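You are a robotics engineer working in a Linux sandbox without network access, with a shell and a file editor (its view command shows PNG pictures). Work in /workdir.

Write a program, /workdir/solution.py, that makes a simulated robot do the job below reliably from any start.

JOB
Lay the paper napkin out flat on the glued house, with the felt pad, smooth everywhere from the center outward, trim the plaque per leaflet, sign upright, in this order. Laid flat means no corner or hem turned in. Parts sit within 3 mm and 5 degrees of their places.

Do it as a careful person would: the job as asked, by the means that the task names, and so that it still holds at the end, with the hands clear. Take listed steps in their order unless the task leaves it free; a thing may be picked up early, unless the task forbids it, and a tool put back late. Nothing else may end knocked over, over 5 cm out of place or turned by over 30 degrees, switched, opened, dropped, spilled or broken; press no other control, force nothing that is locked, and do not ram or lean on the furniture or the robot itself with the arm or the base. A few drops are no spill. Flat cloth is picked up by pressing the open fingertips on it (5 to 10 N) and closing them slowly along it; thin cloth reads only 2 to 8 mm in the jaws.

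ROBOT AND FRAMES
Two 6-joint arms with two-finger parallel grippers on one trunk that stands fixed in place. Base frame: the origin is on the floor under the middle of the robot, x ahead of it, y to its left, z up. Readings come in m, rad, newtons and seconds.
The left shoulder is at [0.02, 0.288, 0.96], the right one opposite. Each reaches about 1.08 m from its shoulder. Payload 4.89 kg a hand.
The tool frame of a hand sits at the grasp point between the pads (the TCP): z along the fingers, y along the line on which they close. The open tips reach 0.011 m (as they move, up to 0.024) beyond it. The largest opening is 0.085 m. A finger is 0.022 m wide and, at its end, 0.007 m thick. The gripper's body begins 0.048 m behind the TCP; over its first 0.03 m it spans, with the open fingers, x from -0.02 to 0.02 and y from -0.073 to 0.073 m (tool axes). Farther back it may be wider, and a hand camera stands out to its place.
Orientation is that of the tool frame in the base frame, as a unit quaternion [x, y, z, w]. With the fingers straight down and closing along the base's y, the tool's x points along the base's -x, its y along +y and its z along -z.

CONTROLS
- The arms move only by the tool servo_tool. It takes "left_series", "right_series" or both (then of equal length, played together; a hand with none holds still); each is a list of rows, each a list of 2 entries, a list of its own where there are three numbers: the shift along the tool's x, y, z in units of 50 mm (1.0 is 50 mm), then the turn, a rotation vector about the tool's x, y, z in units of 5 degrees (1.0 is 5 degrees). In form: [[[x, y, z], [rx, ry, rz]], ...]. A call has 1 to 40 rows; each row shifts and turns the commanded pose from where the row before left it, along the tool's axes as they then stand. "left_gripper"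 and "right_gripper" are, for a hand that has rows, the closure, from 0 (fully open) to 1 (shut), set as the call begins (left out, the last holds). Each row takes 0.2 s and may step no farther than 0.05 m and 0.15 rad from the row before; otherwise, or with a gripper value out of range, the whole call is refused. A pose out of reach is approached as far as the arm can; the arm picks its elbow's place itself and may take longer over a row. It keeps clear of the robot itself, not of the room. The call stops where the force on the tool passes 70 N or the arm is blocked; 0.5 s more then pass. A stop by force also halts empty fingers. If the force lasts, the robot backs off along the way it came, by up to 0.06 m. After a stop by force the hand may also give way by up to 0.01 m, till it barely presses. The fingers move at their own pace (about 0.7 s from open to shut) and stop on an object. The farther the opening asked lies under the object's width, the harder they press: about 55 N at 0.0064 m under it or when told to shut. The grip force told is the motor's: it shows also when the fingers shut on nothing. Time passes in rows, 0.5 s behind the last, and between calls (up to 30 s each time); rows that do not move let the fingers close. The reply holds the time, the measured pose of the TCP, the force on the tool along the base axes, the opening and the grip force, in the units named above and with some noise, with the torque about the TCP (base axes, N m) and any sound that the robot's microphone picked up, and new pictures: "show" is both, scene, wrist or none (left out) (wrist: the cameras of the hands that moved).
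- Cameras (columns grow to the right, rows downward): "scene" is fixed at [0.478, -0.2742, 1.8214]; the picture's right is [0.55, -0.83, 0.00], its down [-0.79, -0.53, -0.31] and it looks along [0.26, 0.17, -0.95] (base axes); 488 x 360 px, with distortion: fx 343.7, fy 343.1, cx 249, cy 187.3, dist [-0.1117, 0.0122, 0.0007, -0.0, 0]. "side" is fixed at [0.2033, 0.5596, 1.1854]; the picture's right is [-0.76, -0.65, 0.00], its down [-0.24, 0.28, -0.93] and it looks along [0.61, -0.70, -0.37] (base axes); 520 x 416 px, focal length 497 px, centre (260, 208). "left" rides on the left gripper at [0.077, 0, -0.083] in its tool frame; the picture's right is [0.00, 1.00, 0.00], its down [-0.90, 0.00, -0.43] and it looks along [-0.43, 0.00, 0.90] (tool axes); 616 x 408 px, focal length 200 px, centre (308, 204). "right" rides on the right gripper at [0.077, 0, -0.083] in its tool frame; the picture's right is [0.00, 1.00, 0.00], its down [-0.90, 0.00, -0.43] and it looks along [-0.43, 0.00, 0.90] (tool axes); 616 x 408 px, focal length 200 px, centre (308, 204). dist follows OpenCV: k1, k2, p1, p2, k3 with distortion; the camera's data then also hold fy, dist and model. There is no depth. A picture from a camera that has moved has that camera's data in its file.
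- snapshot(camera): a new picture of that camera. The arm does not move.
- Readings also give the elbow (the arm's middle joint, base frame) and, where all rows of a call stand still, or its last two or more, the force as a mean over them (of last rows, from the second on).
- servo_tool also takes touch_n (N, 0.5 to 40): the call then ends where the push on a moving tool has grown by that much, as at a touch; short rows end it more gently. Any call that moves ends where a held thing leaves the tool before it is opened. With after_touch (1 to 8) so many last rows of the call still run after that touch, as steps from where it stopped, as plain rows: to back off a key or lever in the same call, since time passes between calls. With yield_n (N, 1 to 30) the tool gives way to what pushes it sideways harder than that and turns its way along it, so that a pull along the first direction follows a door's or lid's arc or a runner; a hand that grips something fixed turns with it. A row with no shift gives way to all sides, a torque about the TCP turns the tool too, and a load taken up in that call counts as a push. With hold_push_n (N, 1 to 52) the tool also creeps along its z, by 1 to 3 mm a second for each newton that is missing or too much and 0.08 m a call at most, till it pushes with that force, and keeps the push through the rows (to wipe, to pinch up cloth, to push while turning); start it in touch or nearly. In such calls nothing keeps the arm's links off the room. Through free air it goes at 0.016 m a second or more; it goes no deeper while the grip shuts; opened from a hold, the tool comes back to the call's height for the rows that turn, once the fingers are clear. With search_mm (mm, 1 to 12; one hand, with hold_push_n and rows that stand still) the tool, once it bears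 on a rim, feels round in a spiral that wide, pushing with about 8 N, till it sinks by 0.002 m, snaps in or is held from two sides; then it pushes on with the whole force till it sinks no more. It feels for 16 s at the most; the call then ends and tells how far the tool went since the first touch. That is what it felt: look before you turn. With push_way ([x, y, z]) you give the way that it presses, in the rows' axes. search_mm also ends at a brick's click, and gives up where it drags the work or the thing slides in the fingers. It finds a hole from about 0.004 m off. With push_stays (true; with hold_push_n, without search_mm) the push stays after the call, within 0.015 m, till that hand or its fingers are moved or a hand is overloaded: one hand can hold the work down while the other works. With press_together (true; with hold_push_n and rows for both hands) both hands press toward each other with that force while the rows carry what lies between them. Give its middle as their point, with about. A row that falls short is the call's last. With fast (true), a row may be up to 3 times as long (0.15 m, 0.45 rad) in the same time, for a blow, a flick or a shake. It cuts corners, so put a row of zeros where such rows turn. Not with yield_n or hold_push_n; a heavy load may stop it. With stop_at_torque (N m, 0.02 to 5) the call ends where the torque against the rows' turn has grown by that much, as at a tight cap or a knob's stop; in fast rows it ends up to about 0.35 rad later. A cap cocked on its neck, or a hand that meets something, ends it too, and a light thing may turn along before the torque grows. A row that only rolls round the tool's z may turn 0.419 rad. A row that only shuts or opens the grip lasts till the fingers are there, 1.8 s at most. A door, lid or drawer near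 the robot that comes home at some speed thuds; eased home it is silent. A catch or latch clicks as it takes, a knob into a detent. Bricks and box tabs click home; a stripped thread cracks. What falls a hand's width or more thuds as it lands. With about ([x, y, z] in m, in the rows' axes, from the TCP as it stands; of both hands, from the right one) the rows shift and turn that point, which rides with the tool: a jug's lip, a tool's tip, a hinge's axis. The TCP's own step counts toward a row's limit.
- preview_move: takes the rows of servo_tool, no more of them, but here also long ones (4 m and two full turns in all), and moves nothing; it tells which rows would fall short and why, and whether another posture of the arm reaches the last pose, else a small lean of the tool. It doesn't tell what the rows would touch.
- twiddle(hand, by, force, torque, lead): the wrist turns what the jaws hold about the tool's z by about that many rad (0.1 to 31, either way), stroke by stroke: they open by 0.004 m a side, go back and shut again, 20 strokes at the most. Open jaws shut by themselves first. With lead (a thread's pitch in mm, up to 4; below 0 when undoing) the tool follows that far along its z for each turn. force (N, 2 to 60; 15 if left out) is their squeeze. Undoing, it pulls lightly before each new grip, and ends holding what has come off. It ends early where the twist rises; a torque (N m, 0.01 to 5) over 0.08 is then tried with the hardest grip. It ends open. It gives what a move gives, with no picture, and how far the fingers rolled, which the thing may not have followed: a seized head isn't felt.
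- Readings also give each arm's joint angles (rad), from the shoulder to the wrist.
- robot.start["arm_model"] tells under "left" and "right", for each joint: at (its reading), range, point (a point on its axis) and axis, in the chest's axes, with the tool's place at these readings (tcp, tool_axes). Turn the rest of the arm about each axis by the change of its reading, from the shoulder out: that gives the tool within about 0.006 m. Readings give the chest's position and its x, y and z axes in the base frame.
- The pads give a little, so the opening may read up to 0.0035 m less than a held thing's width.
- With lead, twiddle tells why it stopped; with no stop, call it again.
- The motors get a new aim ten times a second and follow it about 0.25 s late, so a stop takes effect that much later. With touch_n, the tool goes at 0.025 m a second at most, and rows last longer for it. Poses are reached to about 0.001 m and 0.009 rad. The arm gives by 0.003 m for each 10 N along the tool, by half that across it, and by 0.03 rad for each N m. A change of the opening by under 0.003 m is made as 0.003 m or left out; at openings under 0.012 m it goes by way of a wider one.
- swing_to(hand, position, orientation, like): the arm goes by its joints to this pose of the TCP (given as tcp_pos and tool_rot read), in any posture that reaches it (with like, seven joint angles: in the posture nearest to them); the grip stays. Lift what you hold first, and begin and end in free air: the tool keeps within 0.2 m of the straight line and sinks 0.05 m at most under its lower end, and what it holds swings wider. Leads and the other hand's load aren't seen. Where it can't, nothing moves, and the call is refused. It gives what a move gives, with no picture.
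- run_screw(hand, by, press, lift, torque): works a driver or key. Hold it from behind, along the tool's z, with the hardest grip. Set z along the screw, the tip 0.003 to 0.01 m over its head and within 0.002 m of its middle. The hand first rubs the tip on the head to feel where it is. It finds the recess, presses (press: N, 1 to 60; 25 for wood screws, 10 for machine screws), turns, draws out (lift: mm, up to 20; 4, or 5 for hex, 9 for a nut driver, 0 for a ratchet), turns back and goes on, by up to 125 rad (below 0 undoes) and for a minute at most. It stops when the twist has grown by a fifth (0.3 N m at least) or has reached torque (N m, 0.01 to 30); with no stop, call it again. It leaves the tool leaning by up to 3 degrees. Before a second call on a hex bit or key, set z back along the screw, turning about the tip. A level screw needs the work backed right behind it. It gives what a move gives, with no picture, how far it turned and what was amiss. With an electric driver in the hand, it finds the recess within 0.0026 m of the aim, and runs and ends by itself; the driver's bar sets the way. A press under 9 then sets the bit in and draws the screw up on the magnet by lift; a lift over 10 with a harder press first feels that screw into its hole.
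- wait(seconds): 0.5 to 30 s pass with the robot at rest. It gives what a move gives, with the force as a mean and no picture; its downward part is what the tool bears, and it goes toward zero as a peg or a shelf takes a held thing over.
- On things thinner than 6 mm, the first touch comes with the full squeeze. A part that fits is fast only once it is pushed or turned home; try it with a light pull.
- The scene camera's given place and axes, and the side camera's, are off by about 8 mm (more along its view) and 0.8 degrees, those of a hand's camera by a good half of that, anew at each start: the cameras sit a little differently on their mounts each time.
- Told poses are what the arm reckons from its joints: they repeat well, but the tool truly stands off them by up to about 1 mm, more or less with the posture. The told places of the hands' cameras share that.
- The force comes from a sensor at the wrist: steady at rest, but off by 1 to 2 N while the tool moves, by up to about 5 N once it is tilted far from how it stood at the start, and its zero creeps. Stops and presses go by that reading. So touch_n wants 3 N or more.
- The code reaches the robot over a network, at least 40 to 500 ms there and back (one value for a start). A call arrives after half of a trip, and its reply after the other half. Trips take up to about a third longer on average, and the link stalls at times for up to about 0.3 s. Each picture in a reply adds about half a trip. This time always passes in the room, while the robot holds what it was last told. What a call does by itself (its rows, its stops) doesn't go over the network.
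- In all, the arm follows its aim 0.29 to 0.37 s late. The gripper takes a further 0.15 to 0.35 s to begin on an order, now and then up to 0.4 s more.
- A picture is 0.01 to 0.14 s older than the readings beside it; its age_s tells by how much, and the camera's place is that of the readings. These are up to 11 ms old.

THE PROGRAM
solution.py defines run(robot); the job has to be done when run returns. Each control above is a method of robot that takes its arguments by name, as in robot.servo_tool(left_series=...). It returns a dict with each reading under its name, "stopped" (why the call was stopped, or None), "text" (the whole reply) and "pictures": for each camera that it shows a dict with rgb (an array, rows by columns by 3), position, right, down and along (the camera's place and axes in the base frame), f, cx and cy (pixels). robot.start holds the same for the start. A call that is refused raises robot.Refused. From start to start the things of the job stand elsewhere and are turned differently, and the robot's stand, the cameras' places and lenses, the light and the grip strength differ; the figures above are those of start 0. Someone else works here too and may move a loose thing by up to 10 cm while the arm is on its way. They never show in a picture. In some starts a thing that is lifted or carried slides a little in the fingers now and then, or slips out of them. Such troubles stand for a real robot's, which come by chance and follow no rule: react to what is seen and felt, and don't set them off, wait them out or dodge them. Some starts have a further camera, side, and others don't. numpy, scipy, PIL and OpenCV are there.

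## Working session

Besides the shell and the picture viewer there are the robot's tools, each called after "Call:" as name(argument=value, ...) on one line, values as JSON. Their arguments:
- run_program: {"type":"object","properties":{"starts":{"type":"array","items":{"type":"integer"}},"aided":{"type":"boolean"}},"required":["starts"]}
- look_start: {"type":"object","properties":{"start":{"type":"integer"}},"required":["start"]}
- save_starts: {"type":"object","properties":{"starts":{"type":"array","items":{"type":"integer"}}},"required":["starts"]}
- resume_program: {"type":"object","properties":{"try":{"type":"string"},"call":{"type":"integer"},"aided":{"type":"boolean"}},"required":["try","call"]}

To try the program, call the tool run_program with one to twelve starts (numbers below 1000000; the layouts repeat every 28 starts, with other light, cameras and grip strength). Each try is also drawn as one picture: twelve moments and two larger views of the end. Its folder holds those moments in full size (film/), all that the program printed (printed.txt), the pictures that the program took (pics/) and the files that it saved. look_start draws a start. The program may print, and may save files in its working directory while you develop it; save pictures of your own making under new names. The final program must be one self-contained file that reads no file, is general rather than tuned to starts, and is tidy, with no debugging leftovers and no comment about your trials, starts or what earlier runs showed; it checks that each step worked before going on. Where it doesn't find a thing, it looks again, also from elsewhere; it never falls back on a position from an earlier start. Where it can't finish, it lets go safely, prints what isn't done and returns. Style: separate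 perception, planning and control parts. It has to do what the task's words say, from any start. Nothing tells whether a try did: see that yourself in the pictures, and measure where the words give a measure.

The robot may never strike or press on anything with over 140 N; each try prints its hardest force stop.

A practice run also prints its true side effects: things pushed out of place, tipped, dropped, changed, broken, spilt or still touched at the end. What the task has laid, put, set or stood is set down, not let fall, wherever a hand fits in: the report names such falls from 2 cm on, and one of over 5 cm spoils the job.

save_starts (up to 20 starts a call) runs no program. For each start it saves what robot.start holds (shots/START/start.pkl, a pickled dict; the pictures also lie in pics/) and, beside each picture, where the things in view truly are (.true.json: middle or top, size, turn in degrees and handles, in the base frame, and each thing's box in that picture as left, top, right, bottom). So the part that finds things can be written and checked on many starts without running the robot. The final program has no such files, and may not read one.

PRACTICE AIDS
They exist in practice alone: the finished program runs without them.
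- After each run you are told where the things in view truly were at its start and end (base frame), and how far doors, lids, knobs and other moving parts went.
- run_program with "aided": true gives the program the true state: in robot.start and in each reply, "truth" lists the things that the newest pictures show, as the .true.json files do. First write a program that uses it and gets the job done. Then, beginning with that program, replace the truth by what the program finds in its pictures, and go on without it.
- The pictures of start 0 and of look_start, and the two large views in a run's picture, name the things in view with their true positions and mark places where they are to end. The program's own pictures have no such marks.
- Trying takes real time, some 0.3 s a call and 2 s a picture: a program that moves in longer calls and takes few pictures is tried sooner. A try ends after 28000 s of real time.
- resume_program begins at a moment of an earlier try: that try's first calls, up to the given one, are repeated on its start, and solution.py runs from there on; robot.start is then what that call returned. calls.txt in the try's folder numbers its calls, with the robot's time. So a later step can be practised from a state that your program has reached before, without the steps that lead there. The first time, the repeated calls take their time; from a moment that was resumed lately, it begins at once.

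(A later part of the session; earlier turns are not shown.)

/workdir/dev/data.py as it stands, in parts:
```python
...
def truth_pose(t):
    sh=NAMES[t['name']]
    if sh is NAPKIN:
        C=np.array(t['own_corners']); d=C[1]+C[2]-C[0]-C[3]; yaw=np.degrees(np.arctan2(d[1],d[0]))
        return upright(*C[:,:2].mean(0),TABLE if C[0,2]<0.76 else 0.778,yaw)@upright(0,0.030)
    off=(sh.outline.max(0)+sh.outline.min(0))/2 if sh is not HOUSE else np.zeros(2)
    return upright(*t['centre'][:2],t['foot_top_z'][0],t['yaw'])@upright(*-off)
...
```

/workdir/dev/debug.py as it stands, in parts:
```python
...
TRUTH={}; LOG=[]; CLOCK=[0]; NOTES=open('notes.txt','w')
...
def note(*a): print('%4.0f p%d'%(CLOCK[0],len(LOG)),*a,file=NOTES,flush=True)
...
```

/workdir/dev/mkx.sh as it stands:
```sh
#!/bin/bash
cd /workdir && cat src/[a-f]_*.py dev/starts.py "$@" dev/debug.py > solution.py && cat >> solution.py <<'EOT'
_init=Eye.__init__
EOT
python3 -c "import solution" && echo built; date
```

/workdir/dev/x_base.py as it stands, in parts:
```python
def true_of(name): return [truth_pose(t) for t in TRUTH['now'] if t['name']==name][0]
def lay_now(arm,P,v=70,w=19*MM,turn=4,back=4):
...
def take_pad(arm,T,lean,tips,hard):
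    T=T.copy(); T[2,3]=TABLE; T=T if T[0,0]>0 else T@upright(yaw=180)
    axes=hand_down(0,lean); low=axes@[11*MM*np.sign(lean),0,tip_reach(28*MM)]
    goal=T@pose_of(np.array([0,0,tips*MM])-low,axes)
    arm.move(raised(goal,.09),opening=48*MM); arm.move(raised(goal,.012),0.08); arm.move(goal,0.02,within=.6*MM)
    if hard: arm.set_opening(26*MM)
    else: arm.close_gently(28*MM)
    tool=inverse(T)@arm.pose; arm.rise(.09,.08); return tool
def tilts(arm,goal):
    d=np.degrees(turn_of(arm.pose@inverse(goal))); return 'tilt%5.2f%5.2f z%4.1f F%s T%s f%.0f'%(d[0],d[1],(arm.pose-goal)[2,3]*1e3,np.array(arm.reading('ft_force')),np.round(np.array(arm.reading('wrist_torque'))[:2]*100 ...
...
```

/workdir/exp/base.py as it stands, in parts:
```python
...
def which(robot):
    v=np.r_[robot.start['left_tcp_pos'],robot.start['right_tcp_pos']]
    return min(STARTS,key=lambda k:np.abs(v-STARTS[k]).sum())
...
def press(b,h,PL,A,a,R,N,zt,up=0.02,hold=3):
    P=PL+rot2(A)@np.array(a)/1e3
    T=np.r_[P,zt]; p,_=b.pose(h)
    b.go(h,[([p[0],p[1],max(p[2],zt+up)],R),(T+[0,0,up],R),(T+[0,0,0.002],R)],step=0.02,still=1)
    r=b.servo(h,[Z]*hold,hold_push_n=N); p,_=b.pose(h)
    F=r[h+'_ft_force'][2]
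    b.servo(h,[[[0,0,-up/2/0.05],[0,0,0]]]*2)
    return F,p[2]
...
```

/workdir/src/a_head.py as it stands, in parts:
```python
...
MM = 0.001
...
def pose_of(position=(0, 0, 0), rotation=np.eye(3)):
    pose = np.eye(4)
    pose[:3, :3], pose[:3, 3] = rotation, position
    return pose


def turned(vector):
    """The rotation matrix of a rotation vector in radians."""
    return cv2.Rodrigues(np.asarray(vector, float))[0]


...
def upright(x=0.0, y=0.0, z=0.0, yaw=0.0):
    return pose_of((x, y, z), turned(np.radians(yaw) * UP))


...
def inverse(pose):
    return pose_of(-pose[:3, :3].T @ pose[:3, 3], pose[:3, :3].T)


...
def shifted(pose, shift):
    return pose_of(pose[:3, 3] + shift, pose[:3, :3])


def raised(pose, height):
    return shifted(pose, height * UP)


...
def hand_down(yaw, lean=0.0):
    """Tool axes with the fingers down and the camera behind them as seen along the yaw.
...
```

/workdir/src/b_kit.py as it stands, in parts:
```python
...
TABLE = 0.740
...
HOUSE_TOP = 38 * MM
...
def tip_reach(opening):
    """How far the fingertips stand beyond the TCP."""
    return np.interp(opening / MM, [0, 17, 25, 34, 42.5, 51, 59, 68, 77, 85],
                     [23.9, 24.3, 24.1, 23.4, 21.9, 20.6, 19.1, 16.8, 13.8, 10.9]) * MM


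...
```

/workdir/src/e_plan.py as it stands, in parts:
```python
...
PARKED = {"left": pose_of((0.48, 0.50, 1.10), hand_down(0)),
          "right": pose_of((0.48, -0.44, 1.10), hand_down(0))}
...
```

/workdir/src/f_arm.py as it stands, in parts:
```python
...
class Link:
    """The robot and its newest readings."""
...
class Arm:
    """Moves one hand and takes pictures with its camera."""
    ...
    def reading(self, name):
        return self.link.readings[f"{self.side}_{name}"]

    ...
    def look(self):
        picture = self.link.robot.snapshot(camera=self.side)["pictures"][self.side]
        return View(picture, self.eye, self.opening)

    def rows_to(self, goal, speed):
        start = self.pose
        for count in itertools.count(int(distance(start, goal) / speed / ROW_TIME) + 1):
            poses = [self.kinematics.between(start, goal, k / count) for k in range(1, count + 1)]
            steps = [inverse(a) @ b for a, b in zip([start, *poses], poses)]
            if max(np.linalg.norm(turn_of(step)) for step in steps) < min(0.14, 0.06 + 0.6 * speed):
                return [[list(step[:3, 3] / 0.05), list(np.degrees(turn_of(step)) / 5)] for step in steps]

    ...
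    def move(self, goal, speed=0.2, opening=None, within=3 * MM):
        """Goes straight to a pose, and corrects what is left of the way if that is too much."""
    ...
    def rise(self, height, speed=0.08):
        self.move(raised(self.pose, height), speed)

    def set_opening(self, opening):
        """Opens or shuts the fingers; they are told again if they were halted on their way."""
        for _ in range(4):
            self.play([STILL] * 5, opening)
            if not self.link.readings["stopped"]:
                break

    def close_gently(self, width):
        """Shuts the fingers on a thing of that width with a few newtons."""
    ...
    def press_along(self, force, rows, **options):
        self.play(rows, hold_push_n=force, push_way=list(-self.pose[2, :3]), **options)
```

View /workdir/v/a.png

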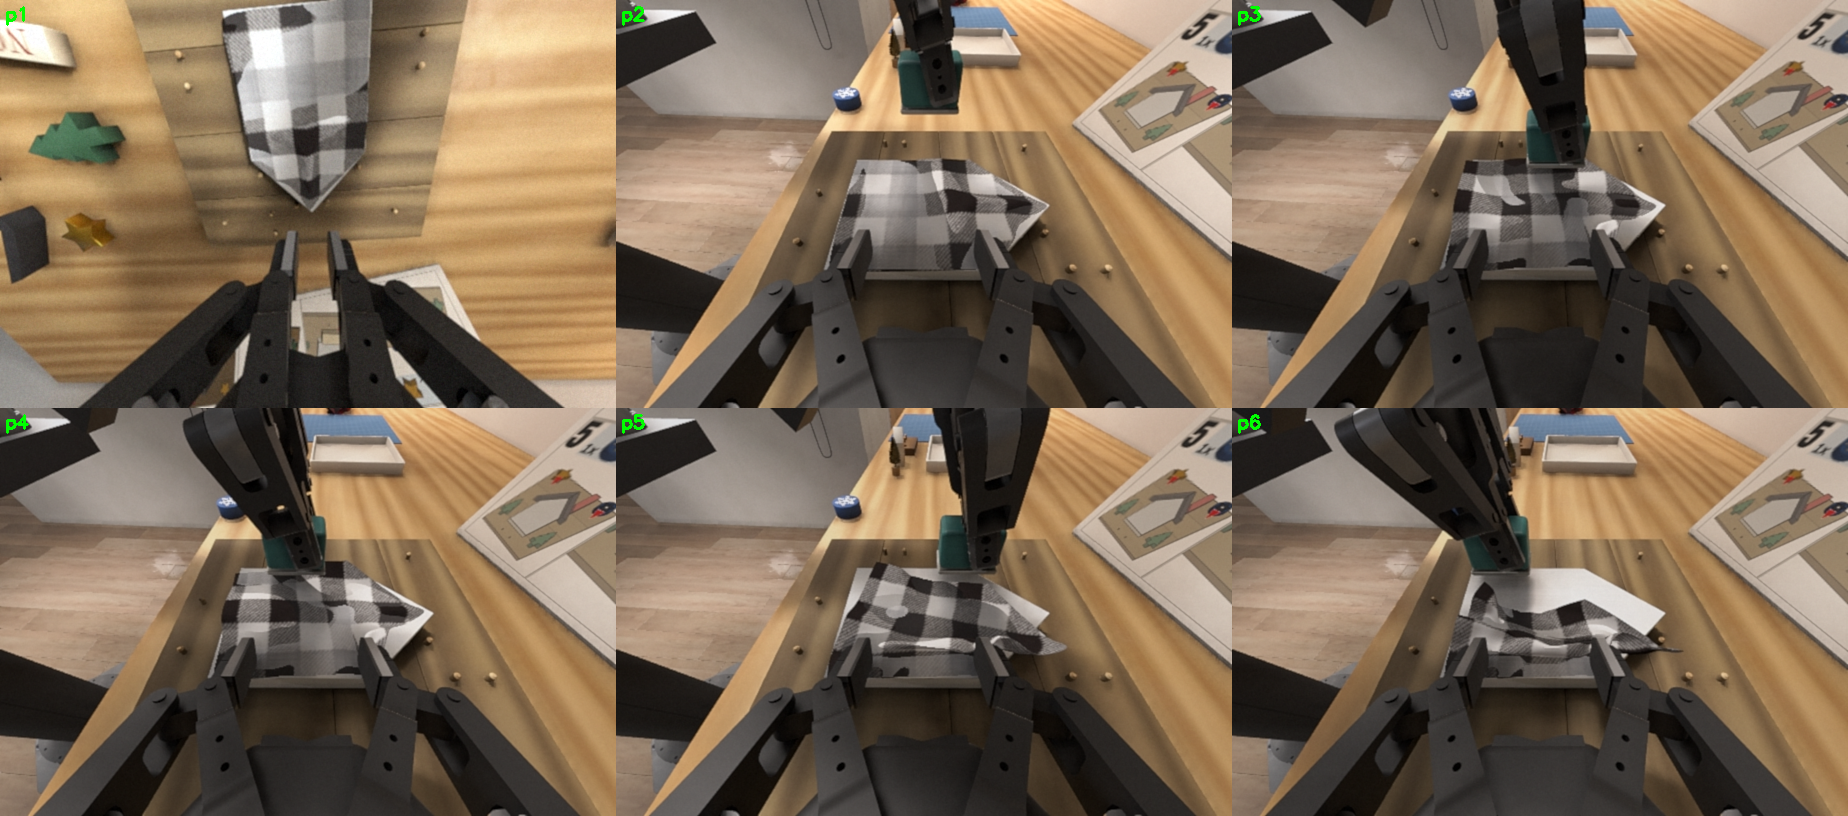

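```bash
cd /workdir && ls runs | sed 's/_start.*//' | uniq -c | awk '{printf "%s(%s) ",$2,$1}'; echo; for d in runs/04[0-7]_*; do echo "$d $(wc -l < $d/notes.txt 2>/dev/null) $(wc -l < $d/printed.txt)"; done 2>/dev/null | head -30; cut -c1-150 runs/054_start5/notes.txt | sed -n '1,3p;12,23p'
```

```text
002(1) 004(1) 005(1) 006(1) 007(1) 008(1) 009(1) 010(1) 011(6) 012(6) 013(6) 014(3) 015(1) 016(1) 017(1) 018(3) 019(1) 020(1) 021(1) 022(1) 023(1) 024(1) 025(3) 026(3) 027(1) 028(1) 029(1) 030(1) 031(1) 032(6) 033(12) 034(7) 035(1) 036(1) 037(1) 038(1) 039(1) 040(1) 041(1) 042(1) 043(4) 044(1) 045(1) 046(2) 047(8) 048(1) 049(1) 050(3) 051(6) 052(8) 053(1) 054(3) 055(4) 
runs/040_start6  9
runs/041_start6  2
runs/042_start6  9
runs/043_start1  6
runs/043_start4  6
runs/043_start5  5
runs/043_start8  7
runs/044_start5  6
runs/045_start5  10
runs/046_start0  1
runs/046_start2  1
runs/047_start35  0
runs/047_start37  0
runs/047_start38  0
runs/047_start42  0
runs/047_start43  0
runs/047_start49  0
runs/047_start59  0
runs/047_start69  0
   0 p0 5 {'lean': 0, 'tips': 10, 'hard': 1, 'N': 4}
  48 p1 laid nap d[-3.3  0.8] rot-1 L[ 0  0 -4  0] z[0 0 4 1] top7 open1.0
  69 p2 [  0. -12.] tilt 0.20-0.16 z-0.2 F[-0.1  3.   4. ] T[-9 -7] f20 d[-3.2 -0.4] rot-2 L[ 0  0 -4  1] z[ 0  0 11  9] top20
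 124 p11 [-22. -43.] tilt 0.08-0.38 z-0.3 F[1.  1.8 3.9] T[-5 12] f20 d[-2.6  0.4] rot-1 L[ 0  1 -3  1] z[3 0 3 8] top12
 130 p12 [ 0.  28.5] tilt 0.20-0.04 z-0.2 F[0.1 2.8 4.6] T[-4  1] f20 d[-1.9  0.1] rot-1 L[-1  1 -4  1] z[ 5  0  3 12] top12
 136 p13 [ 38.7 -25.2] tilt 0.20 0.07 z-0.3 F[-0.1  1.8  2.8] T[-12   3] f20 d[-1.8 -0.1] rot-1 L[-1  0 -5  1] z[ 5  7  4 12] top12
 143 p14 [-38.7 -25.2] tilt-0.03-0.04 z-0.5 F[1.7 1.2 2.6] T[-9 13] f20 d[8.6 1.9] rot-4 L[-11  -1 -28 -23] z[20  7  4 16] top20 
 149 p15 [38.7 16.2] tilt 0.20 0.19 z-0.2 F[-0.3  1.7  5. ] T[-3  7] f20 d[8.6 1.9] rot-4 L[-11  -1 -28 -23] z[20  8  3 16] top20 
 156 p16 [-38.7  16.2] tilt 0.09 0.07 z-0.3 F[-1.   1.3  4.9] T[-13  -4] f21 d[9.3 2.9] rot-5 L[-11  -1 -29 -19] z[20  7  3  7] top20 
 162 p17 [19.4 37.7] tilt-0.15-0.27 z-0.2 F[0.7 0.8 3.9] T[-10  10] f20 d[9.5 2.9] rot-5 L[-11  -1 -30 -18] z[20  7  3  8] top20 
 168 p18 [-19.4  37.7] tilt 0.20 0.07 z 0.0 F[0.5 2.  3.7] T[-11   8] f20 d[9.9 2.8] rot-6 L[-10   0 -33 -18] z[19  8  4  3] top19
 175 p19 [  0.  -66.6] tilt 0.19-0.27 z-0.3 F[0.5 2.  4.8] T[-7  5] f20 d[11.9  7.6] rot5 L[-24 -20 -37 -23] z[15 28  3  4] top28 
 181 p20 [ 38.7 -66.6] tilt 0.20-0.27 z-0.3 F[-0.1  1.7  4.7] T[-6 -7] f20 d[21.7  9.6] rot7 L[-17 -28 -42 -28] z[20  1  4  5] top20 
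```

```bash
cd /workdir && for d in 040_start6 042_start6 043_start1 044_start5 053_start3; do echo "== $d"; cut -c1-190 runs/$d/printed.txt | head -9; [ -f runs/$d/notes.txt ] && cut -c1-150 runs/$d/notes.txt | head -24; done; grep -n "def run" -A28 runs/042_start6/solution.py | cut -c1-220 | head -40
```

```text
== 040_start6
c c [ 3 -9] rot -4 BRTL [-8 -6 -7 -2] z [12 15  3  6] top 17 open 0.99
13 F6 c [ 3 -9] rot -4 BRTL [-8 -6 -8 -3] z [11 16  5  7] top 16 open 0.99
17 F6 c [ 3 -8] rot -4 BRTL [-8 -6 -8 -3] z [11 16  4  7] top 16 open 0.99
23 F6 c [ 3 -9] rot -4 BRTL [-8 -6 -8 -3] z [10 15  4  8] top 15 open 1.0
27 F5 c [ 3 -9] rot -4 BRTL [-8 -6 -8 -2] z [ 4 13  8 10] top 13 open 1.0
33 F5 c [ 3 -9] rot -4 BRTL [-8 -6 -8 -2] z [ 4 13  3 10] top 13 open 1.0
37 F5 c [ 3 -9] rot -4 BRTL [-7 -6 -6 -1] z [ 4 13  3  1] top 13 open 1.0
43 F6 c [ 3 -9] rot -4 BRTL [-7 -6 -6 -1] z [ 4 13  3  1] top 13 open 1.0
47 F6 c [ 3 -9] rot -4 BRTL [-7 -6 -6 -1] z [ 3 12  5  1] top 12 open 1.0
== 042_start6
0.0281 2.3
N4 v3 F4   7,  0>  5, -1 | -7,  0> -6, -0 |  0,  8> -0,  6 | -0, -8>  0, -6 [-7 -7 -4  0] top17
N10 v3 F10   8,  1>  6, -1 | -7,  1> -6, -0 |  0,  7> -0,  6 |  0, -7>  0, -7 [-8 -8 -4  0] top17
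N10 v10 F11   7,  0>  8,  0 | -6, -0> -7, -0 | -0,  7> -0,  6 | -0, -7>  0, -7 [-8 -7 -4  0] top17
N4 v10 F4   8,  1>  7,  0 | -7, -1> -7, -1 | -0,  8>  1,  6 |  0, -7> -1, -8 [-7 -7 -4  0] top17
N10 v25 F9   7,  0>  7, -1 | -7, -0> -7, -0 |  0,  7>  1,  6 |  1, -6>  0, -7 [-8 -8 -4  0] top17
N4 v25 F4   8, -0>  7,  0 | -8, -0> -7, -0 |  0,  7> -0,  7 |  0, -7>  0, -8 [-8 -7 -4  0] top17
N4 v60 F4   8,  0>  7,  0 | -8,  0> -8,  1 |  0,  8> -0,  7 |  0, -8>  1, -8 [-8 -8 -4  0] top17
N20 v25 F17   7,  1>  7, -1 | -7, -0>-16, -0 | -1,  6> -4,  5 | -0, -5> -1, -4 [-12  -6 -10 -20] top25
== 043_start1
pad 0.028 1.8
0 [0, 1, -1, 1] t3 [0, 0, 0, 1] t3 [0, 1, -1, 1] t3 [0, 0, -1, 1] t3 [-1. -0.]
1 [0, 0, 0, 1] t3 [0, 0, 0, 1] t3 [0, 1, 0, 1] t3 [0, 0, 0, 0] t3 [-1.  1.]
2 [0, 0, 0, 1] t3 [0, 1, 0, 1] t3 [0, 0, -1, 1] t3 [0, 0, 0, 1] t3 [-4.  3.]
3 [0, 1, 0, 1] t3 [0, 1, 0, 1] t3 [0, 1, -1, 0] t3 [0, 1, 0, 1] t3 [-5.  6.]
4 [0, 0, -1, 0] t3 [0, 1, -1, 1] t3 [0, 0, -1, 1] t3 [0, 0, 0, 1] t3 [-6.  9.]
== 044_start5
0 [-2, -1, -1, 1] t5 [-2, -1, -1, 1] t5 [-2, -1, -1, 1] t5 [-2, -1, -1, 1] t5 [1. 1.]
1 [-2, -1, -1, 1] t5 [-2, -1, -1, 1] t5 [-2, -1, -1, 1] t5 [-2, -1, -1, 1] t5 [1. 1.]
2 [-2, -1, -1, 1] t5 [-2, -1, -1, 1] t6 [-2, -1, -1, 1] t6 [-2, -1, -1, 0] t6 [1. 1.]
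3 [-2, -1, -1, 0] t6 [-2, -1, -1, 0] t6 [-2, -1, -1, 0] t6 [-2, -1, -1, 0] t6 [1. 1.]
4 [-2, -1, -1, 0] t6 [-2, -1, -1, 0] t6 [-2, -1, -1, 0] t6 [-2, -1, -1, 1] t6 [1. 1.]
5 [-2, -1, -1, 1] t5 [-2, -1, -1, 1] t5 [-2, -1, -1, 1] t5 [-2, -1, -1, 1] t5 [1. 1.]
== 053_start3
  44 p1 0 4.8 26.9 z-0.3 w27.9 f2.4 | 4N z-0.6 w27.9 f2.1 | 7N z-0.6 w27.9 f2.7 | 4N z-0.5 w27.9 f2.0 | 7N z-0.9 w27.9 f1.9 | 10N z-5.2 w30.0 f18.5
  89 p2 16 4.8 26.9 z0.1 w27.9 f1.7 | 4N z-2.3 w30.0 f9.2 | 7N z-2.3 w30.0 f19.2 | 4N z-2.4 w30.0 f18.8 | 7N z-2.2 w30.0 f19.4 | 10N z-2.3 w30.0 f19.3
 131 p3 16 4.8 27.2 z-0.4 w27.9 f0.3 | 4N z-2.8 w33.3 f1.8 | 7N z-2.3 w30.0 f19.0 | 4N z-2.4 w30.0 f19.3 | 7N z-2.2 w30.0 f18.5 | 10N z-2.5 w30.0 f18.
 164 p4 16 9 26.9 z-0.3 w27.9 f3.7 | 4N z-0.6 w27.9 f4.1 | 7N z-6.9 w30.0 f11.0 | 4N z-4.4 w30.0 f17.5 | 7N z-7.1 w30.0 f18.2 | 10N z-7.2 w30.0 f18.0
 209 p5 16 9 26.6 z0.7 w27.9 f37.3 | 4N z0.5 w27.9 f37.2 | 7N z0.5 w27.9 f37.2 | 4N z0.5 w27.9 f37.4 | 7N z0.5 w27.9 f37.2 | 10N z0.4 w27.9 f37.3
 253 p6 8 4.8 26.9 z0.1 w27.9 f4.1 | 4N z-0.2 w27.9 f3.4 | 7N z-1.5 w29.3 f18.1 | 4N z-1.4 w29.3 f17.9 | 7N z-1.6 w29.3 f18.2 | 10N z-1.8 w29.3 f18.7
 297 p7 -16 4.8 26.9 z0.0 w27.9 f2.3 | 4N z-1.8 w29.6 f17.3 | 7N z-2.0 w29.6 f17.6 | 4N z-1.9 w30.0 f17.9 | 7N z-2.1 w30.0 f18.3 | 10N z-2.3 w30.0 f18
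 335 p8 0 9 26.9 z-0.2 w27.9 f4.1 | 4N z-2.4 w27.9 f4.1 | 7N z-8.8 w30.0 f8.8 | 4N z-8.9 w30.0 f18.1 | 7N z-9.0 w30.0 f18.6 | 10N z-9.0 w30.0 f18.1
 377 p9 16 4.8 27.5 z-0.1 w27.9 f2.7 | 4N z-0.7 w28.3 f2.5 | 7N z-1.6 w29.6 f18.2 | 4N z-1.7 w29.6 f17.8 | 7N z-1.7 w29.6 f17.7 | 10N z-1.7 w29.6 f18.
384:def run(robot):
385-    b=Bot(robot); h='left'
386-    PL,A=np.array([0.792,0.0205]),-91
387-    p,R=b.pose(h)
388-    b.go(h,[([p[0],p[1],ZG],R)],step=0.005,still=1)
389-    b.servo(h,[Z]*6,grip=G); print(b.last['left_width'],b.last['left_finger_force'])
390-    b.go(h,[([p[0],p[1],0.85],R)],step=0.01)
391-    R=down(A+90)
392-    b.go(h,[([PL[0],PL[1],0.85],R)],step=0.02)
393-    probe(b,h,PL,A,R,ZG+0.0385,CFG)
394-ZG=0.769; G=0.681; CFG=[(4,3),(10,3),(10,10),(4,10),(10,25),(4,25),(4,60),(20,25)]
```

```bash
cd /workdir && cut -c1-150 runs/054_start13/notes.txt | head -14; cat > dev/x_tilt.py <<'E'
TILTS=[(0,0),(0,0),(.6,0),(-.6,0),(0,.6),(0,-.6),(2,0),(-2,0),(0,2),(0,-2),(6,0),(-6,0),(0,6),(0,-6),(0,0),(0,0)]
VAR={3:dict(house=0),5:dict(house=0,rev=1),13:dict(house=1,rev=1)}
def corners(): return np.array([t for t in TRUTH['now'] if t['name']=='paper napkin'][0]['own_corners'])*1e3
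def tilt_try(robot,house,rev=0):
    link=Link(robot); L,R=Arm(link,'left'),Arm(link,'right'); P=truth_pose(TRUTH['plaque']); T=true_of('felt pad')
    if house: R.move(PARKED['right']); lay_now(L,P); L.look()
    tool=take_pad(L,T,0,10,1); z=TABLE+house*HOUSE_TOP+.5*MM
    c=corners(); L.move(upright(*c.mean(0)[:2]*MM+[.02,0],z+.06)@tool,.12); L.look(); c=corners()
    for rx,ry in (TILTS[::-1] if rev else TILTS):
        rot=turned(np.radians([rx,ry,0])); lift=abs(rot[2,0])*.025+abs(rot[2,1])*.015
        goal=pose_of((*c.mean(0)[:2]*MM+[.02,0],z+lift),rot)@tool
        L.move(raised(goal,.02),.1,within=.6*MM); L.move(raised(goal,.003),.05); L.press(4,2.4); s=tilts(L,goal); L.rise(.03); L.look(); n=corners()
        note((rx,ry),s,'moved',(n-c).mean(0)[:2],'max%.0f'%abs(n-c)[:,:2].max(),'z%.0f'%(n[:,2].max()-z*1e3)); c=n
def run(robot):
    k=which(robot); note(k,VAR[k]); tilt_try(robot,**VAR[k])
E
dev/mkx.sh dev/x_base.py dev/x_tilt.py
```

```text
   0 p0 13 {'lean': 16, 'tips': 14, 'hard': 0, 'N': 2.5}
  49 p1 laid nap d[-0.1 -0.1] rot1 L[-1  1 -3  0] z[0 0 0 3] top7 open1.0
  59 p1 gentle 26.90 0.0281 2.6
  71 p2 [  0. -12.] tilt 0.21-0.09 z-1.1 F[-0.2  0.2  0.6] T[-1 -4] f0 d[ 0.6 -0.4] rot1 L[ 0  2 -2  1] z[0 0 4 8] top18
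  77 p2 STOP stopped in row 2 (left hand): the held thing left the tool; the commanded pose is now the measured one
  77 p3 [ 22.  -19.5] tilt-0.19 0.24 z-1.4 F[-0.1  0.3  1.1] T[-2 -4] f33 d[ 0.7 -0.7] rot1 L[ 0  1 -3  1] z[0 0 5 8] top20
  84 p4 [-22.  -19.5] tilt 0.22-0.22 z-1.2 F[-0.2  0.2  0.2] T[ 1 -6] f2 d[11.3  0.9] rot0 L[-11  -3 -33  -4] z[ 9 13  6  1] top28 
  90 p5 [22.  4.] tilt-0.08 0.24 z-1.6 F[-0.2 -0.5  2.4] T[-4 -7] f2 d[6.5 0.7] rot5 L[-10  -6 -35  -8] z[ 9 22  3  4] top30 
  96 p6 [-22.   4.] tilt 0.05 0.24 z-2.0 F[-0.2  0.9  2. ] T[-2 -8] f2 d[10.5  0.2] rot1 L[ -7 -11 -46 -15] z[18 24  4  6] top27
 103 p6 STOP stopped in row 2 (left hand): the held thing left the tool; the commanded pose is now the measured one
 103 p7 [11.  16.2] tilt-0.08 0.24 z-2.3 F[-0.3  0.9  1.4] T[-1 -6] f34 d[15.4 -3.6] rot-8 L[ -5 -34 -45 -13] z[19 29  8  0] top29 
 109 p8 [-11.   16.3] tilt 0.21-0.09 z 1.3 F[0.  0.4 2.3] T[-3 -5] f3 d[16.3 -4.9] rot-7 L[ -6 -34 -52 -13] z[19 23 15  2] top27 
 115 p9 [  0. -43.] tilt 0.27 0.02 z 1.1 F[-0.3  0.   2.7] T[ 2 -2] f3 d[18.1 -4.4] rot-9 L[-12 -33 -53 -17] z[28 20 16  3] top28 
 121 p10 [ 22. -43.] tilt-0.17-0.33 z 0.2 F[0.1 0.2 2.5] T[-1 -7] f3 d[19.8 -4.2] rot-9 L[ -7 -34 -51 -17] z[29 10 11  3] top29 
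built
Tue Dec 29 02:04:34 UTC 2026
```

Call:
run_program(starts=[3,13], aided=true)

```text
start 3: the program ran to its end; ended at 197 s after 117 calls; force stops 0; side effects: none; picture: runs/056_start3/film.png
truly, at the start (base frame, m): paper napkin middle [0.732, 0.222, 0.741], its own corners [[0.664, 0.276, 0.74], [0.664, 0.168, 0.74], [0.772, 0.168, 0.74], [0.773, 0.276, 0.741]], 100% lying open; glued house top [0.765, 0.014, 0.778], turned -89.0 degrees; felt pad middle [0.902, 0.368, 0.759], turned 14.0 degrees; plaque middle [0.777, 0.014, 0.759], turned -89.0 degrees; roof slat middle [0.832, -0.328, 0.756], turned 160.0 degrees; roof slat middle [0.716, -0.399, 0.756], turned -58.0 degrees; chimney middle [0.67, -0.194, 0.755], turned 4.0 degrees; flat tree middle [0.771, -0.221, 0.753], turned -179.0 degrees; flat tree middle [0.929, -0.195, 0.753], turned -35.0 degrees; star middle [0.84, -0.427, 0.75], turned 75.0 degrees; snowflake disc middle [0.64, 0.355, 0.75], turned 94.0 degrees; noel sign middle [0.682, -0.489, 0.75], turned 178.0 degrees; gold tree middle [0.677, 0.407, 0.772], turned 180.0 degrees
truly, at the end (base frame, m): paper napkin middle [0.725, 0.149, 0.759], its own corners [[0.654, 0.186, 0.762], [0.673, 0.102, 0.786], [0.765, 0.118, 0.779], [0.756, 0.183, 0.751]], 74% lying open; glued house top [0.765, 0.013, 0.778], turned -88.0 degrees; felt pad middle [0.726, 0.182, 0.788], turned 0.0 degrees; plaque middle [0.777, 0.013, 0.759], turned -88.0 degrees; roof slat middle [0.832, -0.328, 0.756], turned 160.0 degrees; roof slat middle [0.716, -0.399, 0.756], turned -58.0 degrees; chimney middle [0.67, -0.194, 0.755], turned 4.0 degrees; flat tree middle [0.771, -0.221, 0.753], turned -179.0 degrees; flat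 tree middle [0.929, -0.195, 0.753], turned -35.0 degrees; star middle [0.84, -0.427, 0.75], turned 75.0 degrees; snowflake disc middle [0.64, 0.355, 0.75], turned 94.0 degrees; noel sign middle [0.682, -0.489, 0.75], turned 178.0 degrees; gold tree middle [0.677, 0.407, 0.772], turned 180.0 degrees; tiny house middle [0.677, 0.475, 0.773], turned -84.0 degrees; white tray middle [0.84, 0.525, 0.751], turned -90.0 degrees; favor base middle [0.675, 0.58, 0.753], turned -90.0 degrees

start 13: the program ran to its end; ended at 196 s after 134 calls; force stops 0; side effects: none; picture: runs/056_start13/film.png
truly, at the start (base frame, m): paper napkin middle [0.732, 0.222, 0.741], its own corners [[0.664, 0.276, 0.74], [0.664, 0.168, 0.74], [0.772, 0.168, 0.74], [0.773, 0.276, 0.741]], 100% lying open; glued house top [0.77, 0.013, 0.778], turned -86.0 degrees; felt pad middle [0.667, 0.341, 0.759], turned -82.0 degrees; plaque middle [0.782, 0.014, 0.759], turned -86.0 degrees; roof slat middle [0.64, -0.252, 0.756], turned -80.0 degrees; roof slat middle [0.925, -0.352, 0.756], turned 154.0 degrees; chimney middle [0.799, -0.353, 0.755], turned 78.0 degrees; flat tree middle [0.794, -0.225, 0.753], turned -169.0 degrees; flat tree middle [0.677, -0.484, 0.753], turned -99.0 degrees; star middle [0.909, -0.27, 0.75], turned -108.0 degrees; snowflake disc middle [0.623, 0.239, 0.75], turned 60.0 degrees; noel sign middle [0.708, -0.252, 0.75], turned -97.0 degrees; gold tree middle [0.677, 0.407, 0.772], turned 180.0 degrees; tiny house middle [0.677, 0.475, 0.773], turned -84.0 degrees
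truly, at the end (base frame, m): paper napkin middle [0.766, 0.018, 0.78], its own corners [[0.7, 0.074, 0.778], [0.697, -0.034, 0.778], [0.805, -0.036, 0.782], [0.807, 0.068, 0.79]], 100% lying open; glued house top [0.77, 0.013, 0.778], turned -86.0 degrees; felt pad middle [0.718, 0.183, 0.759], turned -44.0 degrees; plaque middle [0.782, 0.014, 0.759], turned -86.0 degrees; roof slat middle [0.64, -0.252, 0.756], turned -80.0 degrees; roof slat middle [0.925, -0.352, 0.756], turned 154.0 degrees; chimney middle [0.799, -0.353, 0.755], turned 78.0 degrees; flat tree middle [0.794, -0.225, 0.753], turned -169.0 degrees; flat tree middle [0.677, -0.484, 0.753], turned -99.0 degrees; star middle [0.909, -0.27, 0.75], turned -108.0 degrees; snowflake disc middle [0.623, 0.239, 0.75], turned 60.0 degrees; noel sign middle [0.708, -0.252, 0.75], turned -97.0 degrees; leaflet middle [1.121, 0.027, 0.873], turned -74.0 degrees; gold tree middle [0.677, 0.407, 0.772], turned 180.0 degrees
```

```bash
cd /workdir; for d in runs/056*; do echo $d; cut -c10-150 $d/notes.txt; tail -3 $d/printed.txt; done
```

```text
runs/056_start13
3 {'house': 1, 'rev': 1}
TOP stopped in row 10 (left hand): the held thing left the tool; the commanded pose is now the measured one
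0, 0) tilt-0.20-0.42 z-8.7 F[-1.2  0.1  4.4] T[ 1 -2] f0 moved [-1.5 -1. ] max2 z12
0, 0) tilt-0.09 0.27 z-8.6 F[-1.2  0.3  4.1] T[ 2 -6] f0 moved [0.  0.2] max1 z12
0, -6) tilt-0.09 0.19 z-10.4 F[-0.8  0.3  4.1] T[ 0 -1] f0 moved [ 0.  -0.2] max1 z12
0, 6) tilt-0.19 0.11 z-10.2 F[-1.2 -0.2  4.2] T[ 9 -5] f0 moved [0.  0.2] max1 z12
-6, 0) tilt 0.07-0.31 z-8.2 F[ 0.4 -0.8  3.5] T[12 -5] f0 moved [0.  0.2] max1 z14
6, 0) tilt-0.01-0.08 z-8.3 F[-1.2  0.5  3.8] T[-5 -2] f0 moved [0. 0.] max0 z14
0, -2) tilt 0.15-0.14 z-9.1 F[-0.7  0.3  4. ] T[-4  0] f0 moved [0. 0.] max0 z14
(0, 2) tilt-0.20-0.13 z-9.0 F[-0.3 -1.3  4.8] T[ 6 -9] f0 moved [0. 0.] max1 z14
(-2, 0) tilt 0.42-0.19 z-8.8 F[-1.  -0.1  4.3] T[ 9 -3] f0 moved [0. 0.] max0 z14
(2, 0) tilt-0.02 0.15 z-8.5 F[-1.4  0.5  4.4] T[-5 -6] f0 moved [0. 0.] max0 z14
(0, -0.6) tilt-0.20-0.28 z-8.8 F[-1.1  0.2  4.2] T[5 1] f0 moved [0. 0.] max0 z14
(0, 0.6) tilt-0.32-0.22 z-8.8 F[-1.1  0.4  4.3] T[ 0 -9] f0 moved [0. 0.] max0 z14
(-0.6, 0) tilt 0.17-0.30 z-8.8 F[-0.8  0.2  3.8] T[3 0] f0 moved [0. 0.] max0 z14
(0.6, 0) tilt-0.34-0.31 z-8.9 F[-1.1  0.6  4.3] T[-4 -3] f0 moved [1. 0.] max2 z12
(0, 0) tilt-0.32-0.19 z-8.6 F[-1.5  0.3  4.2] T[ 6 -5] f0 moved [0. 0.] max0 z12
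(0, 0) tilt 0.03 0.04 z-8.8 F[-1.3  0.5  4.1] T[-4 -6] f0 moved [0. 0.] max0 z12
runs/056_start3
 {'house': 0}
0, 0) tilt-0.21-0.10 z-0.2 F[0.2 1.  2.9] T[2 4] f18 moved [ -2.2 -19.8] max21 z3
0, 0) tilt 0.36 0.13 z-0.4 F[-0.7  1.2  4.6] T[-14  -6] f18 moved [ -0.2 -35.8] max65 z39
0.6, 0) tilt 0.45 0.36 z 7.2 F[-0.2  1.   3.6] T[-11   4] f17 moved [-4.2  2.5] max25 z18
-0.6, 0) tilt-0.07 0.01 z 4.0 F[-0.3  3.   3.3] T[  2 -15] f17 moved [-1.   1.5] max3 z19
0, 0.6) tilt 0.01-0.24 z 1.0 F[-0.7  1.4  3.5] T[ -9 -11] f17 moved [ 0.5 -1.2] max2 z19
0, -0.6) tilt 0.36-0.19 z 4.4 F[0.4 3.  3.1] T[-3 -3] f17 moved [-1.  1.] max3 z20
2, 0) tilt-0.15-0.11 z 1.7 F[-0.9  0.5  3.9] T[-6 -2] f17 moved [ 0.5 -1.2] max3 z19
-2, 0) tilt-0.05 0.13 z 0.1 F[-0.1  1.7  3.7] T[-7 -3] f17 moved [0.8 0.5] max1 z20
(0, 2) tilt 0.02 0.19 z 3.6 F[-0.3  3.4  2.8] T[-8 -7] f18 moved [0.8 0.5] max2 z20
(0, -2) tilt-0.33-0.16 z 0.5 F[-1.3  1.3  4.8] T[-18   1] f17 moved [ 0.5 -0.2] max1 z20
(6, 0) tilt 0.21-0.09 z 2.3 F[0.3 4.1 3.7] T[-9 -8] f17 moved [-1.5  0.8] max3 z20
(-6, 0) tilt 0.05 0.13 z-0.7 F[-1.3  0.5  3.8] T[ 3 -5] f18 moved [ 1.  26.2] max29 z38
(0, 6) tilt 0.14-0.26 z-0.4 F[-1.1  0.4  3.2] T[-3 -8] f18 moved [1.5 0. ] max2 z38
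(0, -6) tilt-0.08 0.17 z-0.6 F[-1.   0.3  4.7] T[-3 -2] f18 moved [-5.5 10.5] max18 z22
(0, 0) tilt 0.24 0.01 z-0.3 F[-0.9  1.1  3.1] T[ -4 -14] f17 moved [ -1.8 -26. ] max60 z56
(0, 0) tilt 0.24 0.01 z-0.7 F[-0.1  1.9  4.1] T[-6  9] f17 moved [  5.8 -34. ] max64 z46
```

```bash
cd /workdir; cut -c10-120 runs/054_start3/notes.txt | sed -n '3,6p'; cat > dev/x_grip.py <<'E'
VAR={3:dict(lean=0,tips=10,grips=[0,22,24.5,26,26.5,None,0,26]),5:dict(lean=0,tips=4.8,grips=[0,22,24.5,26,26.5,None,0,26]),8:dict(lean=16,tips=9,grips=[None,None,0,22,None,26,None,0])}
def corners(): return np.array([t for t in TRUTH['now'] if t['name']=='paper napkin'][0]['own_corners'])*1e3
def grip_try(robot,lean,tips,grips):
    link=Link(robot); L=Arm(link,'left'); T=true_of('felt pad'); home=corners().mean(0)[:2]+[0,6]
    tool=take_pad(L,T,lean,tips,0); at=lambda xy,h=0: upright(*(xy+[15,0])*MM,TABLE+.5*MM+h*MM)@tool
    L.move(at(home,60),.12)
    for g in grips:
        L.look(); c=corners().mean(0)[:2]; L.move(at(c,3),.05); L.move(at(c,0),.01,within=.5*MM); L.set_opening(.036); L.look()
        P=true_of('felt pad'); P=P if P[0,0]>0 else P@upright(yaw=180); P[2,3]=TABLE+.5*MM
        axes=hand_down(0,lean); low=axes@[11*MM*np.sign(lean),0,tip_reach(28*MM)]
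        L.move(P@pose_of(np.array([0,0,tips*MM])-low,axes),.01,within=.5*MM)
        if g is None: L.close_gently(28*MM)
        else: L.set_opening(g*MM)
        tool=inverse(P)@L.pose; L.rise(.02); L.look(); c=corners(); out=[]
        for k in range(3):
            goal=at(c.mean(0)[:2]); L.move(raised(goal,.012),.05); L.move(raised(goal,.003),.05); L.press(3.5,1.2); z=(L.pose-goal)[2,3]*1e3; f=L.reading('finger_force'); L.rise(.02); L.look(); n=corners()
            out.append('z%.1f f%.0f %s'%(z,f,(n-c).mean(0)[:2])); c=n
            if np.linalg.norm(c.mean(0)[:2]-home)>14: break
        note(g,' | '.join(out),'top%.0f'%(c[:,2].max()-740))
        if np.linalg.norm(c.mean(0)[:2]-home)>8:
            L.move(at(c.mean(0)[:2],3),.05); L.move(at(c.mean(0)[:2],0),.01,within=.5*MM); L.set_opening(.036); L.close_gently(28*MM)
            L.press(3,1); L.press_along(3,L.rows_to(shifted(L.pose,[*(home-c.mean(0)[:2])*MM,0]),.02)); L.rise(.02)
def run(robot):
    k=which(robot); note(k,VAR[k]); grip_try(robot,**VAR[k])
E
dev/mkx.sh dev/x_base.py dev/x_grip.py
```

```text
  0. -12.] tilt-0.15 0.11 z 0.0 F[-1.  1.  5.] T[-10  -1] f18 d[-2.3 -1. ] rot-0 L[ 0  1 -2  1] z[0 1 4 8] top1
 22.  -19.5] tilt 0.08-0.11 z 0.0 F[-0.1  0.5  4. ] T[-5  1] f17 d[-2.3 -1. ] rot-0 L[ 0  1 -2  1] z[0 1 4 9] t
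-22.  -19.5] tilt-0.15 0.11 z-0.2 F[0.  1.6 4.1] T[-4  0] f17 d[-2.2 -0.7] rot-1 L[ 0  1 -2  0] z[0 1 3 9] top1
22.  4.] tilt 0.31-0.11 z-0.3 F[0.6 1.9 4.3] T[4 5] f17 d[-1.8 -1. ] rot-0 L[ 0  1 -2  0] z[ 0  1  1 11] top18
built
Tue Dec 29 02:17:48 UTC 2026
```

Call:
run_program(starts=[3,5,8], aided=true)

```text
start 3: the program ran to its end; ended at 368 s after 224 calls; force stops 0; side effects: none; picture: runs/057_start3/film.png
truly, at the start (base frame, m): paper napkin middle [0.732, 0.222, 0.741], its own corners [[0.664, 0.276, 0.74], [0.664, 0.168, 0.74], [0.772, 0.168, 0.74], [0.773, 0.276, 0.741]], 100% lying open; glued house top [0.765, 0.014, 0.778], turned -89.0 degrees; felt pad middle [0.902, 0.368, 0.759], turned 14.0 degrees; plaque middle [0.777, 0.014, 0.759], turned -89.0 degrees; roof slat middle [0.832, -0.328, 0.756], turned 160.0 degrees; roof slat middle [0.716, -0.399, 0.756], turned -58.0 degrees; chimney middle [0.67, -0.194, 0.755], turned 4.0 degrees; flat tree middle [0.771, -0.221, 0.753], turned -179.0 degrees; flat tree middle [0.929, -0.195, 0.753], turned -35.0 degrees; star middle [0.84, -0.427, 0.75], turned 75.0 degrees; snowflake disc middle [0.64, 0.355, 0.75], turned 94.0 degrees; noel sign middle [0.682, -0.489, 0.75], turned 178.0 degrees; gold tree middle [0.677, 0.407, 0.772], turned 180.0 degrees
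truly, at the end (base frame, m): paper napkin middle [0.729, 0.193, 0.747], its own corners [[0.645, 0.18, 0.744], [0.722, 0.141, 0.769], [0.788, 0.188, 0.757], [0.719, 0.254, 0.749]], 93% lying open; glued house top [0.765, 0.013, 0.778], turned -89.0 degrees; felt pad middle [0.734, 0.227, 0.779], turned 0.0 degrees; plaque middle [0.777, 0.014, 0.759], turned -89.0 degrees; roof slat middle [0.832, -0.328, 0.756], turned 160.0 degrees; roof slat middle [0.716, -0.399, 0.756], turned -58.0 degrees; chimney middle [0.67, -0.194, 0.755], turned 4.0 degrees; flat tree middle [0.771, -0.221, 0.753], turned -179.0 degrees; flat tree middle [0.929, -0.195, 0.753], turned -35.0 degrees; star middle [0.84, -0.427, 0.75], turned 75.0 degrees; snowflake disc middle [0.64, 0.355, 0.75], turned 94.0 degrees; noel sign middle [0.682, -0.489, 0.75], turned 178.0 degrees; gold tree middle [0.677, 0.407, 0.772], turned 180.0 degrees; tiny house middle [0.677, 0.475, 0.773], turned -84.0 degrees; white tray middle [0.84, 0.525, 0.751], turned -90.0 degrees; favor base middle [0.675, 0.58, 0.753], turned -90.0 degrees

start 5: the program ran to its end; ended at 238 s after 210 calls; force stops 0; side effects: none; picture: runs/057_start5/film.png
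truly, at the start (base frame, m): paper napkin middle [0.732, 0.222, 0.741], its own corners [[0.664, 0.276, 0.74], [0.664, 0.168, 0.74], [0.772, 0.168, 0.74], [0.773, 0.276, 0.741]], 100% lying open; glued house top [0.753, 0.012, 0.778], turned -92.0 degrees; felt pad middle [0.85, 0.346, 0.759], turned 143.0 degrees; plaque middle [0.765, 0.012, 0.759], turned -92.0 degrees; roof slat middle [0.633, -0.208, 0.756], turned -87.0 degrees; roof slat middle [0.778, -0.456, 0.756], turned -169.0 degrees; chimney middle [0.709, -0.346, 0.755], turned -44.0 degrees; flat tree middle [0.773, -0.193, 0.753], turned -178.0 degrees; flat tree middle [0.883, -0.365, 0.753], turned 95.0 degrees; star middle [0.885, -0.197, 0.75], turned -171.0 degrees; snowflake disc middle [0.726, 0.334, 0.75], turned 167.0 degrees; noel sign middle [0.692, -0.2, 0.75], turned -87.0 degrees; gold tree middle [0.677, 0.407, 0.772], turned 180.0 degrees; tiny house middle [0.677, 0.475, 0.773], turned -84.0 degrees
truly, at the end (base frame, m): paper napkin middle [0.732, 0.224, 0.741], its own corners [[0.664, 0.278, 0.74], [0.664, 0.17, 0.74], [0.773, 0.17, 0.74], [0.773, 0.277, 0.741]], 100% lying open; glued house top [0.753, 0.012, 0.778], turned -92.0 degrees; felt pad middle [0.734, 0.224, 0.779], turned -180.0 degrees; plaque middle [0.765, 0.012, 0.759], turned -92.0 degrees; roof slat middle [0.633, -0.208, 0.756], turned -87.0 degrees; roof slat middle [0.778, -0.456, 0.756], turned -169.0 degrees; chimney middle [0.709, -0.346, 0.755], turned -44.0 degrees; flat tree middle [0.773, -0.193, 0.753], turned -178.0 degrees; flat tree middle [0.883, -0.365, 0.753], turned 95.0 degrees; star middle [0.885, -0.197, 0.75], turned -171.0 degrees; snowflake disc middle [0.726, 0.334, 0.75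], turned 167.0 degrees; noel sign middle [0.692, -0.2, 0.75], turned -87.0 degrees; gold tree middle [0.677, 0.407, 0.772], turned 180.0 degrees; tiny house middle [0.677, 0.475, 0.773], turned -84.0 degrees; white tray middle [0.84, 0.525, 0.751], turned -90.0 degrees; favor base middle [0.675, 0.58, 0.753], turned -90.0 degrees

start 8: the program crashed; ended at 151 s after 94 calls; force stops 1, the hardest at 73 N; side effects: plaque is still touched; ply is still touched; picture: runs/057_start8/film.png
truly, at the start (base frame, m): paper napkin middle [0.732, 0.222, 0.741], its own corners [[0.664, 0.276, 0.74], [0.664, 0.168, 0.74], [0.772, 0.168, 0.74], [0.773, 0.276, 0.741]], 100% lying open; glued house top [0.775, 0.0, 0.778], turned -90.0 degrees; felt pad middle [0.786, 0.362, 0.759], turned -101.0 degrees; plaque middle [0.787, 0.0, 0.759], turned -90.0 degrees; roof slat middle [0.937, -0.246, 0.756], turned 132.0 degrees; roof slat middle [0.867, -0.412, 0.756], turned -168.0 degrees; chimney middle [0.724, -0.301, 0.755], turned -180.0 degrees; flat tree middle [0.774, -0.197, 0.753], turned 175.0 degrees; flat tree middle [0.785, -0.304, 0.753], turned -1.0 degrees; star middle [0.647, -0.288, 0.75], turned -20.0 degrees; snowflake disc middle [0.907, 0.202, 0.75], turned -117.0 degrees; noel sign middle [0.679, -0.18, 0.75], turned -20.0 degrees; gold tree middle [0.677, 0.407, 0.772], turned 180.0 degrees; tiny house middle [0.677, 0.475, 0.773], turned -84.0 degrees
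truly, at the end (base frame, m): paper napkin middle [0.692, 0.131, 0.758], its own corners [[0.618, 0.136, 0.755], [0.636, 0.151, 0.751], [0.738, 0.138, 0.743], [0.71, 0.151, 0.743]], 45% lying open; glued house top [0.775, 0.0, 0.778], turned -90.0 degrees; felt pad middle [0.693, 0.152, 0.768], turned -180.0 degrees; plaque middle [0.787, -0.001, 0.759], turned -90.0 degrees; roof slat middle [0.937, -0.246, 0.756], turned 132.0 degrees; roof slat middle [0.867, -0.412, 0.756], turned -168.0 degrees; chimney middle [0.724, -0.301, 0.755], turned -180.0 degrees; flat tree middle [0.774, -0.197, 0.753], turned 175.0 degrees; flat tree middle [0.785, -0.304, 0.753], turned -1.0 degrees; star middle [0.647, -0.288, 0.75], turned -20.0 degrees; snowflake disc middle [0.907, 0.202, 0.75], turned -117.0 degrees; noel sign middle [0.679, -0.18, 0.75], turned -20.0 degrees; gold tree middle [0.677, 0.407, 0.772], turned 180.0 degrees; tiny house middle [0.677, 0.475, 0.773], turned -84.0 degrees; leaflet middle [1.093, 0.061, 0.873], turned -96.0 degrees; white tray middle [0.84, 0.525, 0.751], turned -90.0 degrees
Traceback (most recent call last):
  File "solution.py", line 1306, in run
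    try: _run(Spy(robot))
         ~~~~^^^^^^^^^^^^
  File "solution.py", line 1256, in run
    k=which(robot); note(k,VAR[k]); grip_try(robot,**VAR[k])
                                    ~~~~~~~~^^^^^^^^^^^^^^^^
  File "solution.py", line 1253, in grip_try
    L.move(at(c.mean(0)[:2],3),.05); L.move(at(c.mean(0)[:2],0),.01,within=.5*MM); L.set_opening(.036); L.close_gently(28*MM)
                                     ~~~~~~^^^^^^^^^^^^^^^^^^^^^^^^^^^^^^^^^^^^^^
  File "solution.py", line 1167, in move
    self.play(self.rows_to(goal, speed) + [STILL], opening)
    ~~~~~~~~~^^^^^^^^^^^^^^^^^^^^^^^^^^^^^^^^^^^^^^^^^^^^^^
  File "solution.py", line 1156, in play
    raise Trouble(f"the {self.side} arm was stopped: {stopped}")
<run_path>.Trouble: the left arm was stopped: stopped in row 4 (left hand): the force on the tool passed its limit at 73 N (the readings are from after the stop); the commanded pose is now the measured one
```

```bash
cd /workdir; for d in runs/057*; do echo $d; grep -v gentle $d/notes.txt | cut -c10-150; tail -3 $d/printed.txt; done
```

```text
runs/057_start3
 {'lean': 0, 'tips': 10, 'grips': [0, 22, 24.5, 26, 26.5, None, 0, 26]}
 z0.0 f39 [  0. -18.] top1
2 z0.0 f20 [-0.2 -7.5] top32
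24.5 z-0.1 f17 [0.5 0. ] | z0.2 f18 [-2. 23.] | z0.1 f17 [ 26.8 -36.8] top35
26 z0.0 f17 [0. 0.] top38
26.5 z-0.2 f17 [-0.5 14.5] top39
None z-0.4 f3 [ 0.2 -0.2] top39
0 z-0.2 f40 [0. 0.] top21
26 z0.2 f17 [0. 0.] top19
runs/057_start5
 {'lean': 0, 'tips': 4.8, 'grips': [0, 22, 24.5, 26, 26.5, None, 0, 26]}
 z0.1 f35 [-0.2  0. ] | z0.0 f35 [-0.2  0. ] | z0.1 f35 [0. 0.] top1
22 z-0.3 f20 [0. 0.] | z0.1 f21 [0. 0.] | z-0.4 f21 [0. 0.] top1
24.5 z-0.1 f21 [0. 0.] | z0.1 f20 [0. 0.] | z-0.2 f20 [0. 0.] top1
26 z-0.2 f20 [0. 0.] | z0.1 f20 [0. 0.] | z-0.2 f20 [0. 0.] top1
26.5 z-0.5 f34 [0. 0.] | z-0.1 f34 [0. 0.] | z0.1 f34 [0. 0.] top1
None z-0.1 f3 [0. 0.] | z-0.6 f3 [0. 0.] | z-0.5 f3 [0. 0.] top1
0 z-0.1 f35 [-1.  0.] | z0.2 f35 [0. 0.] | z-0.2 f35 [0. 0.] top1
26 z0.0 f20 [0. 0.] | z-0.2 f21 [0. 0.] | z0.3 f20 [0. 0.] top1
runs/057_start8
 {'lean': 16, 'tips': 9, 'grips': [None, None, 0, 22, None, 26, None, 0]}
one z-0.9 f4 [0. 0.] | z-3.7 f0 [ 0.2 -4. ] | z-4.6 f36 [0. 0.] top1
None z-0.3 f4 [0. 0.] top2
0 z4.8 f39 [-4.5 -4.2] top26
STOP stopped in row 4 (left hand): the force on the tool passed its limit at 73 N (the readings are from after the stop); the commanded pose 
  File "solution.py", line 1156, in play
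    raise Trouble(f"the {self.side} arm was stopped: {stopped}")
<run_path>.Trouble: the left arm was stopped: stopped in row 4 (left hand): the force on the tool passed its limit at 73 N (the readings are from after the stop); the commanded pose is now the measured one
```

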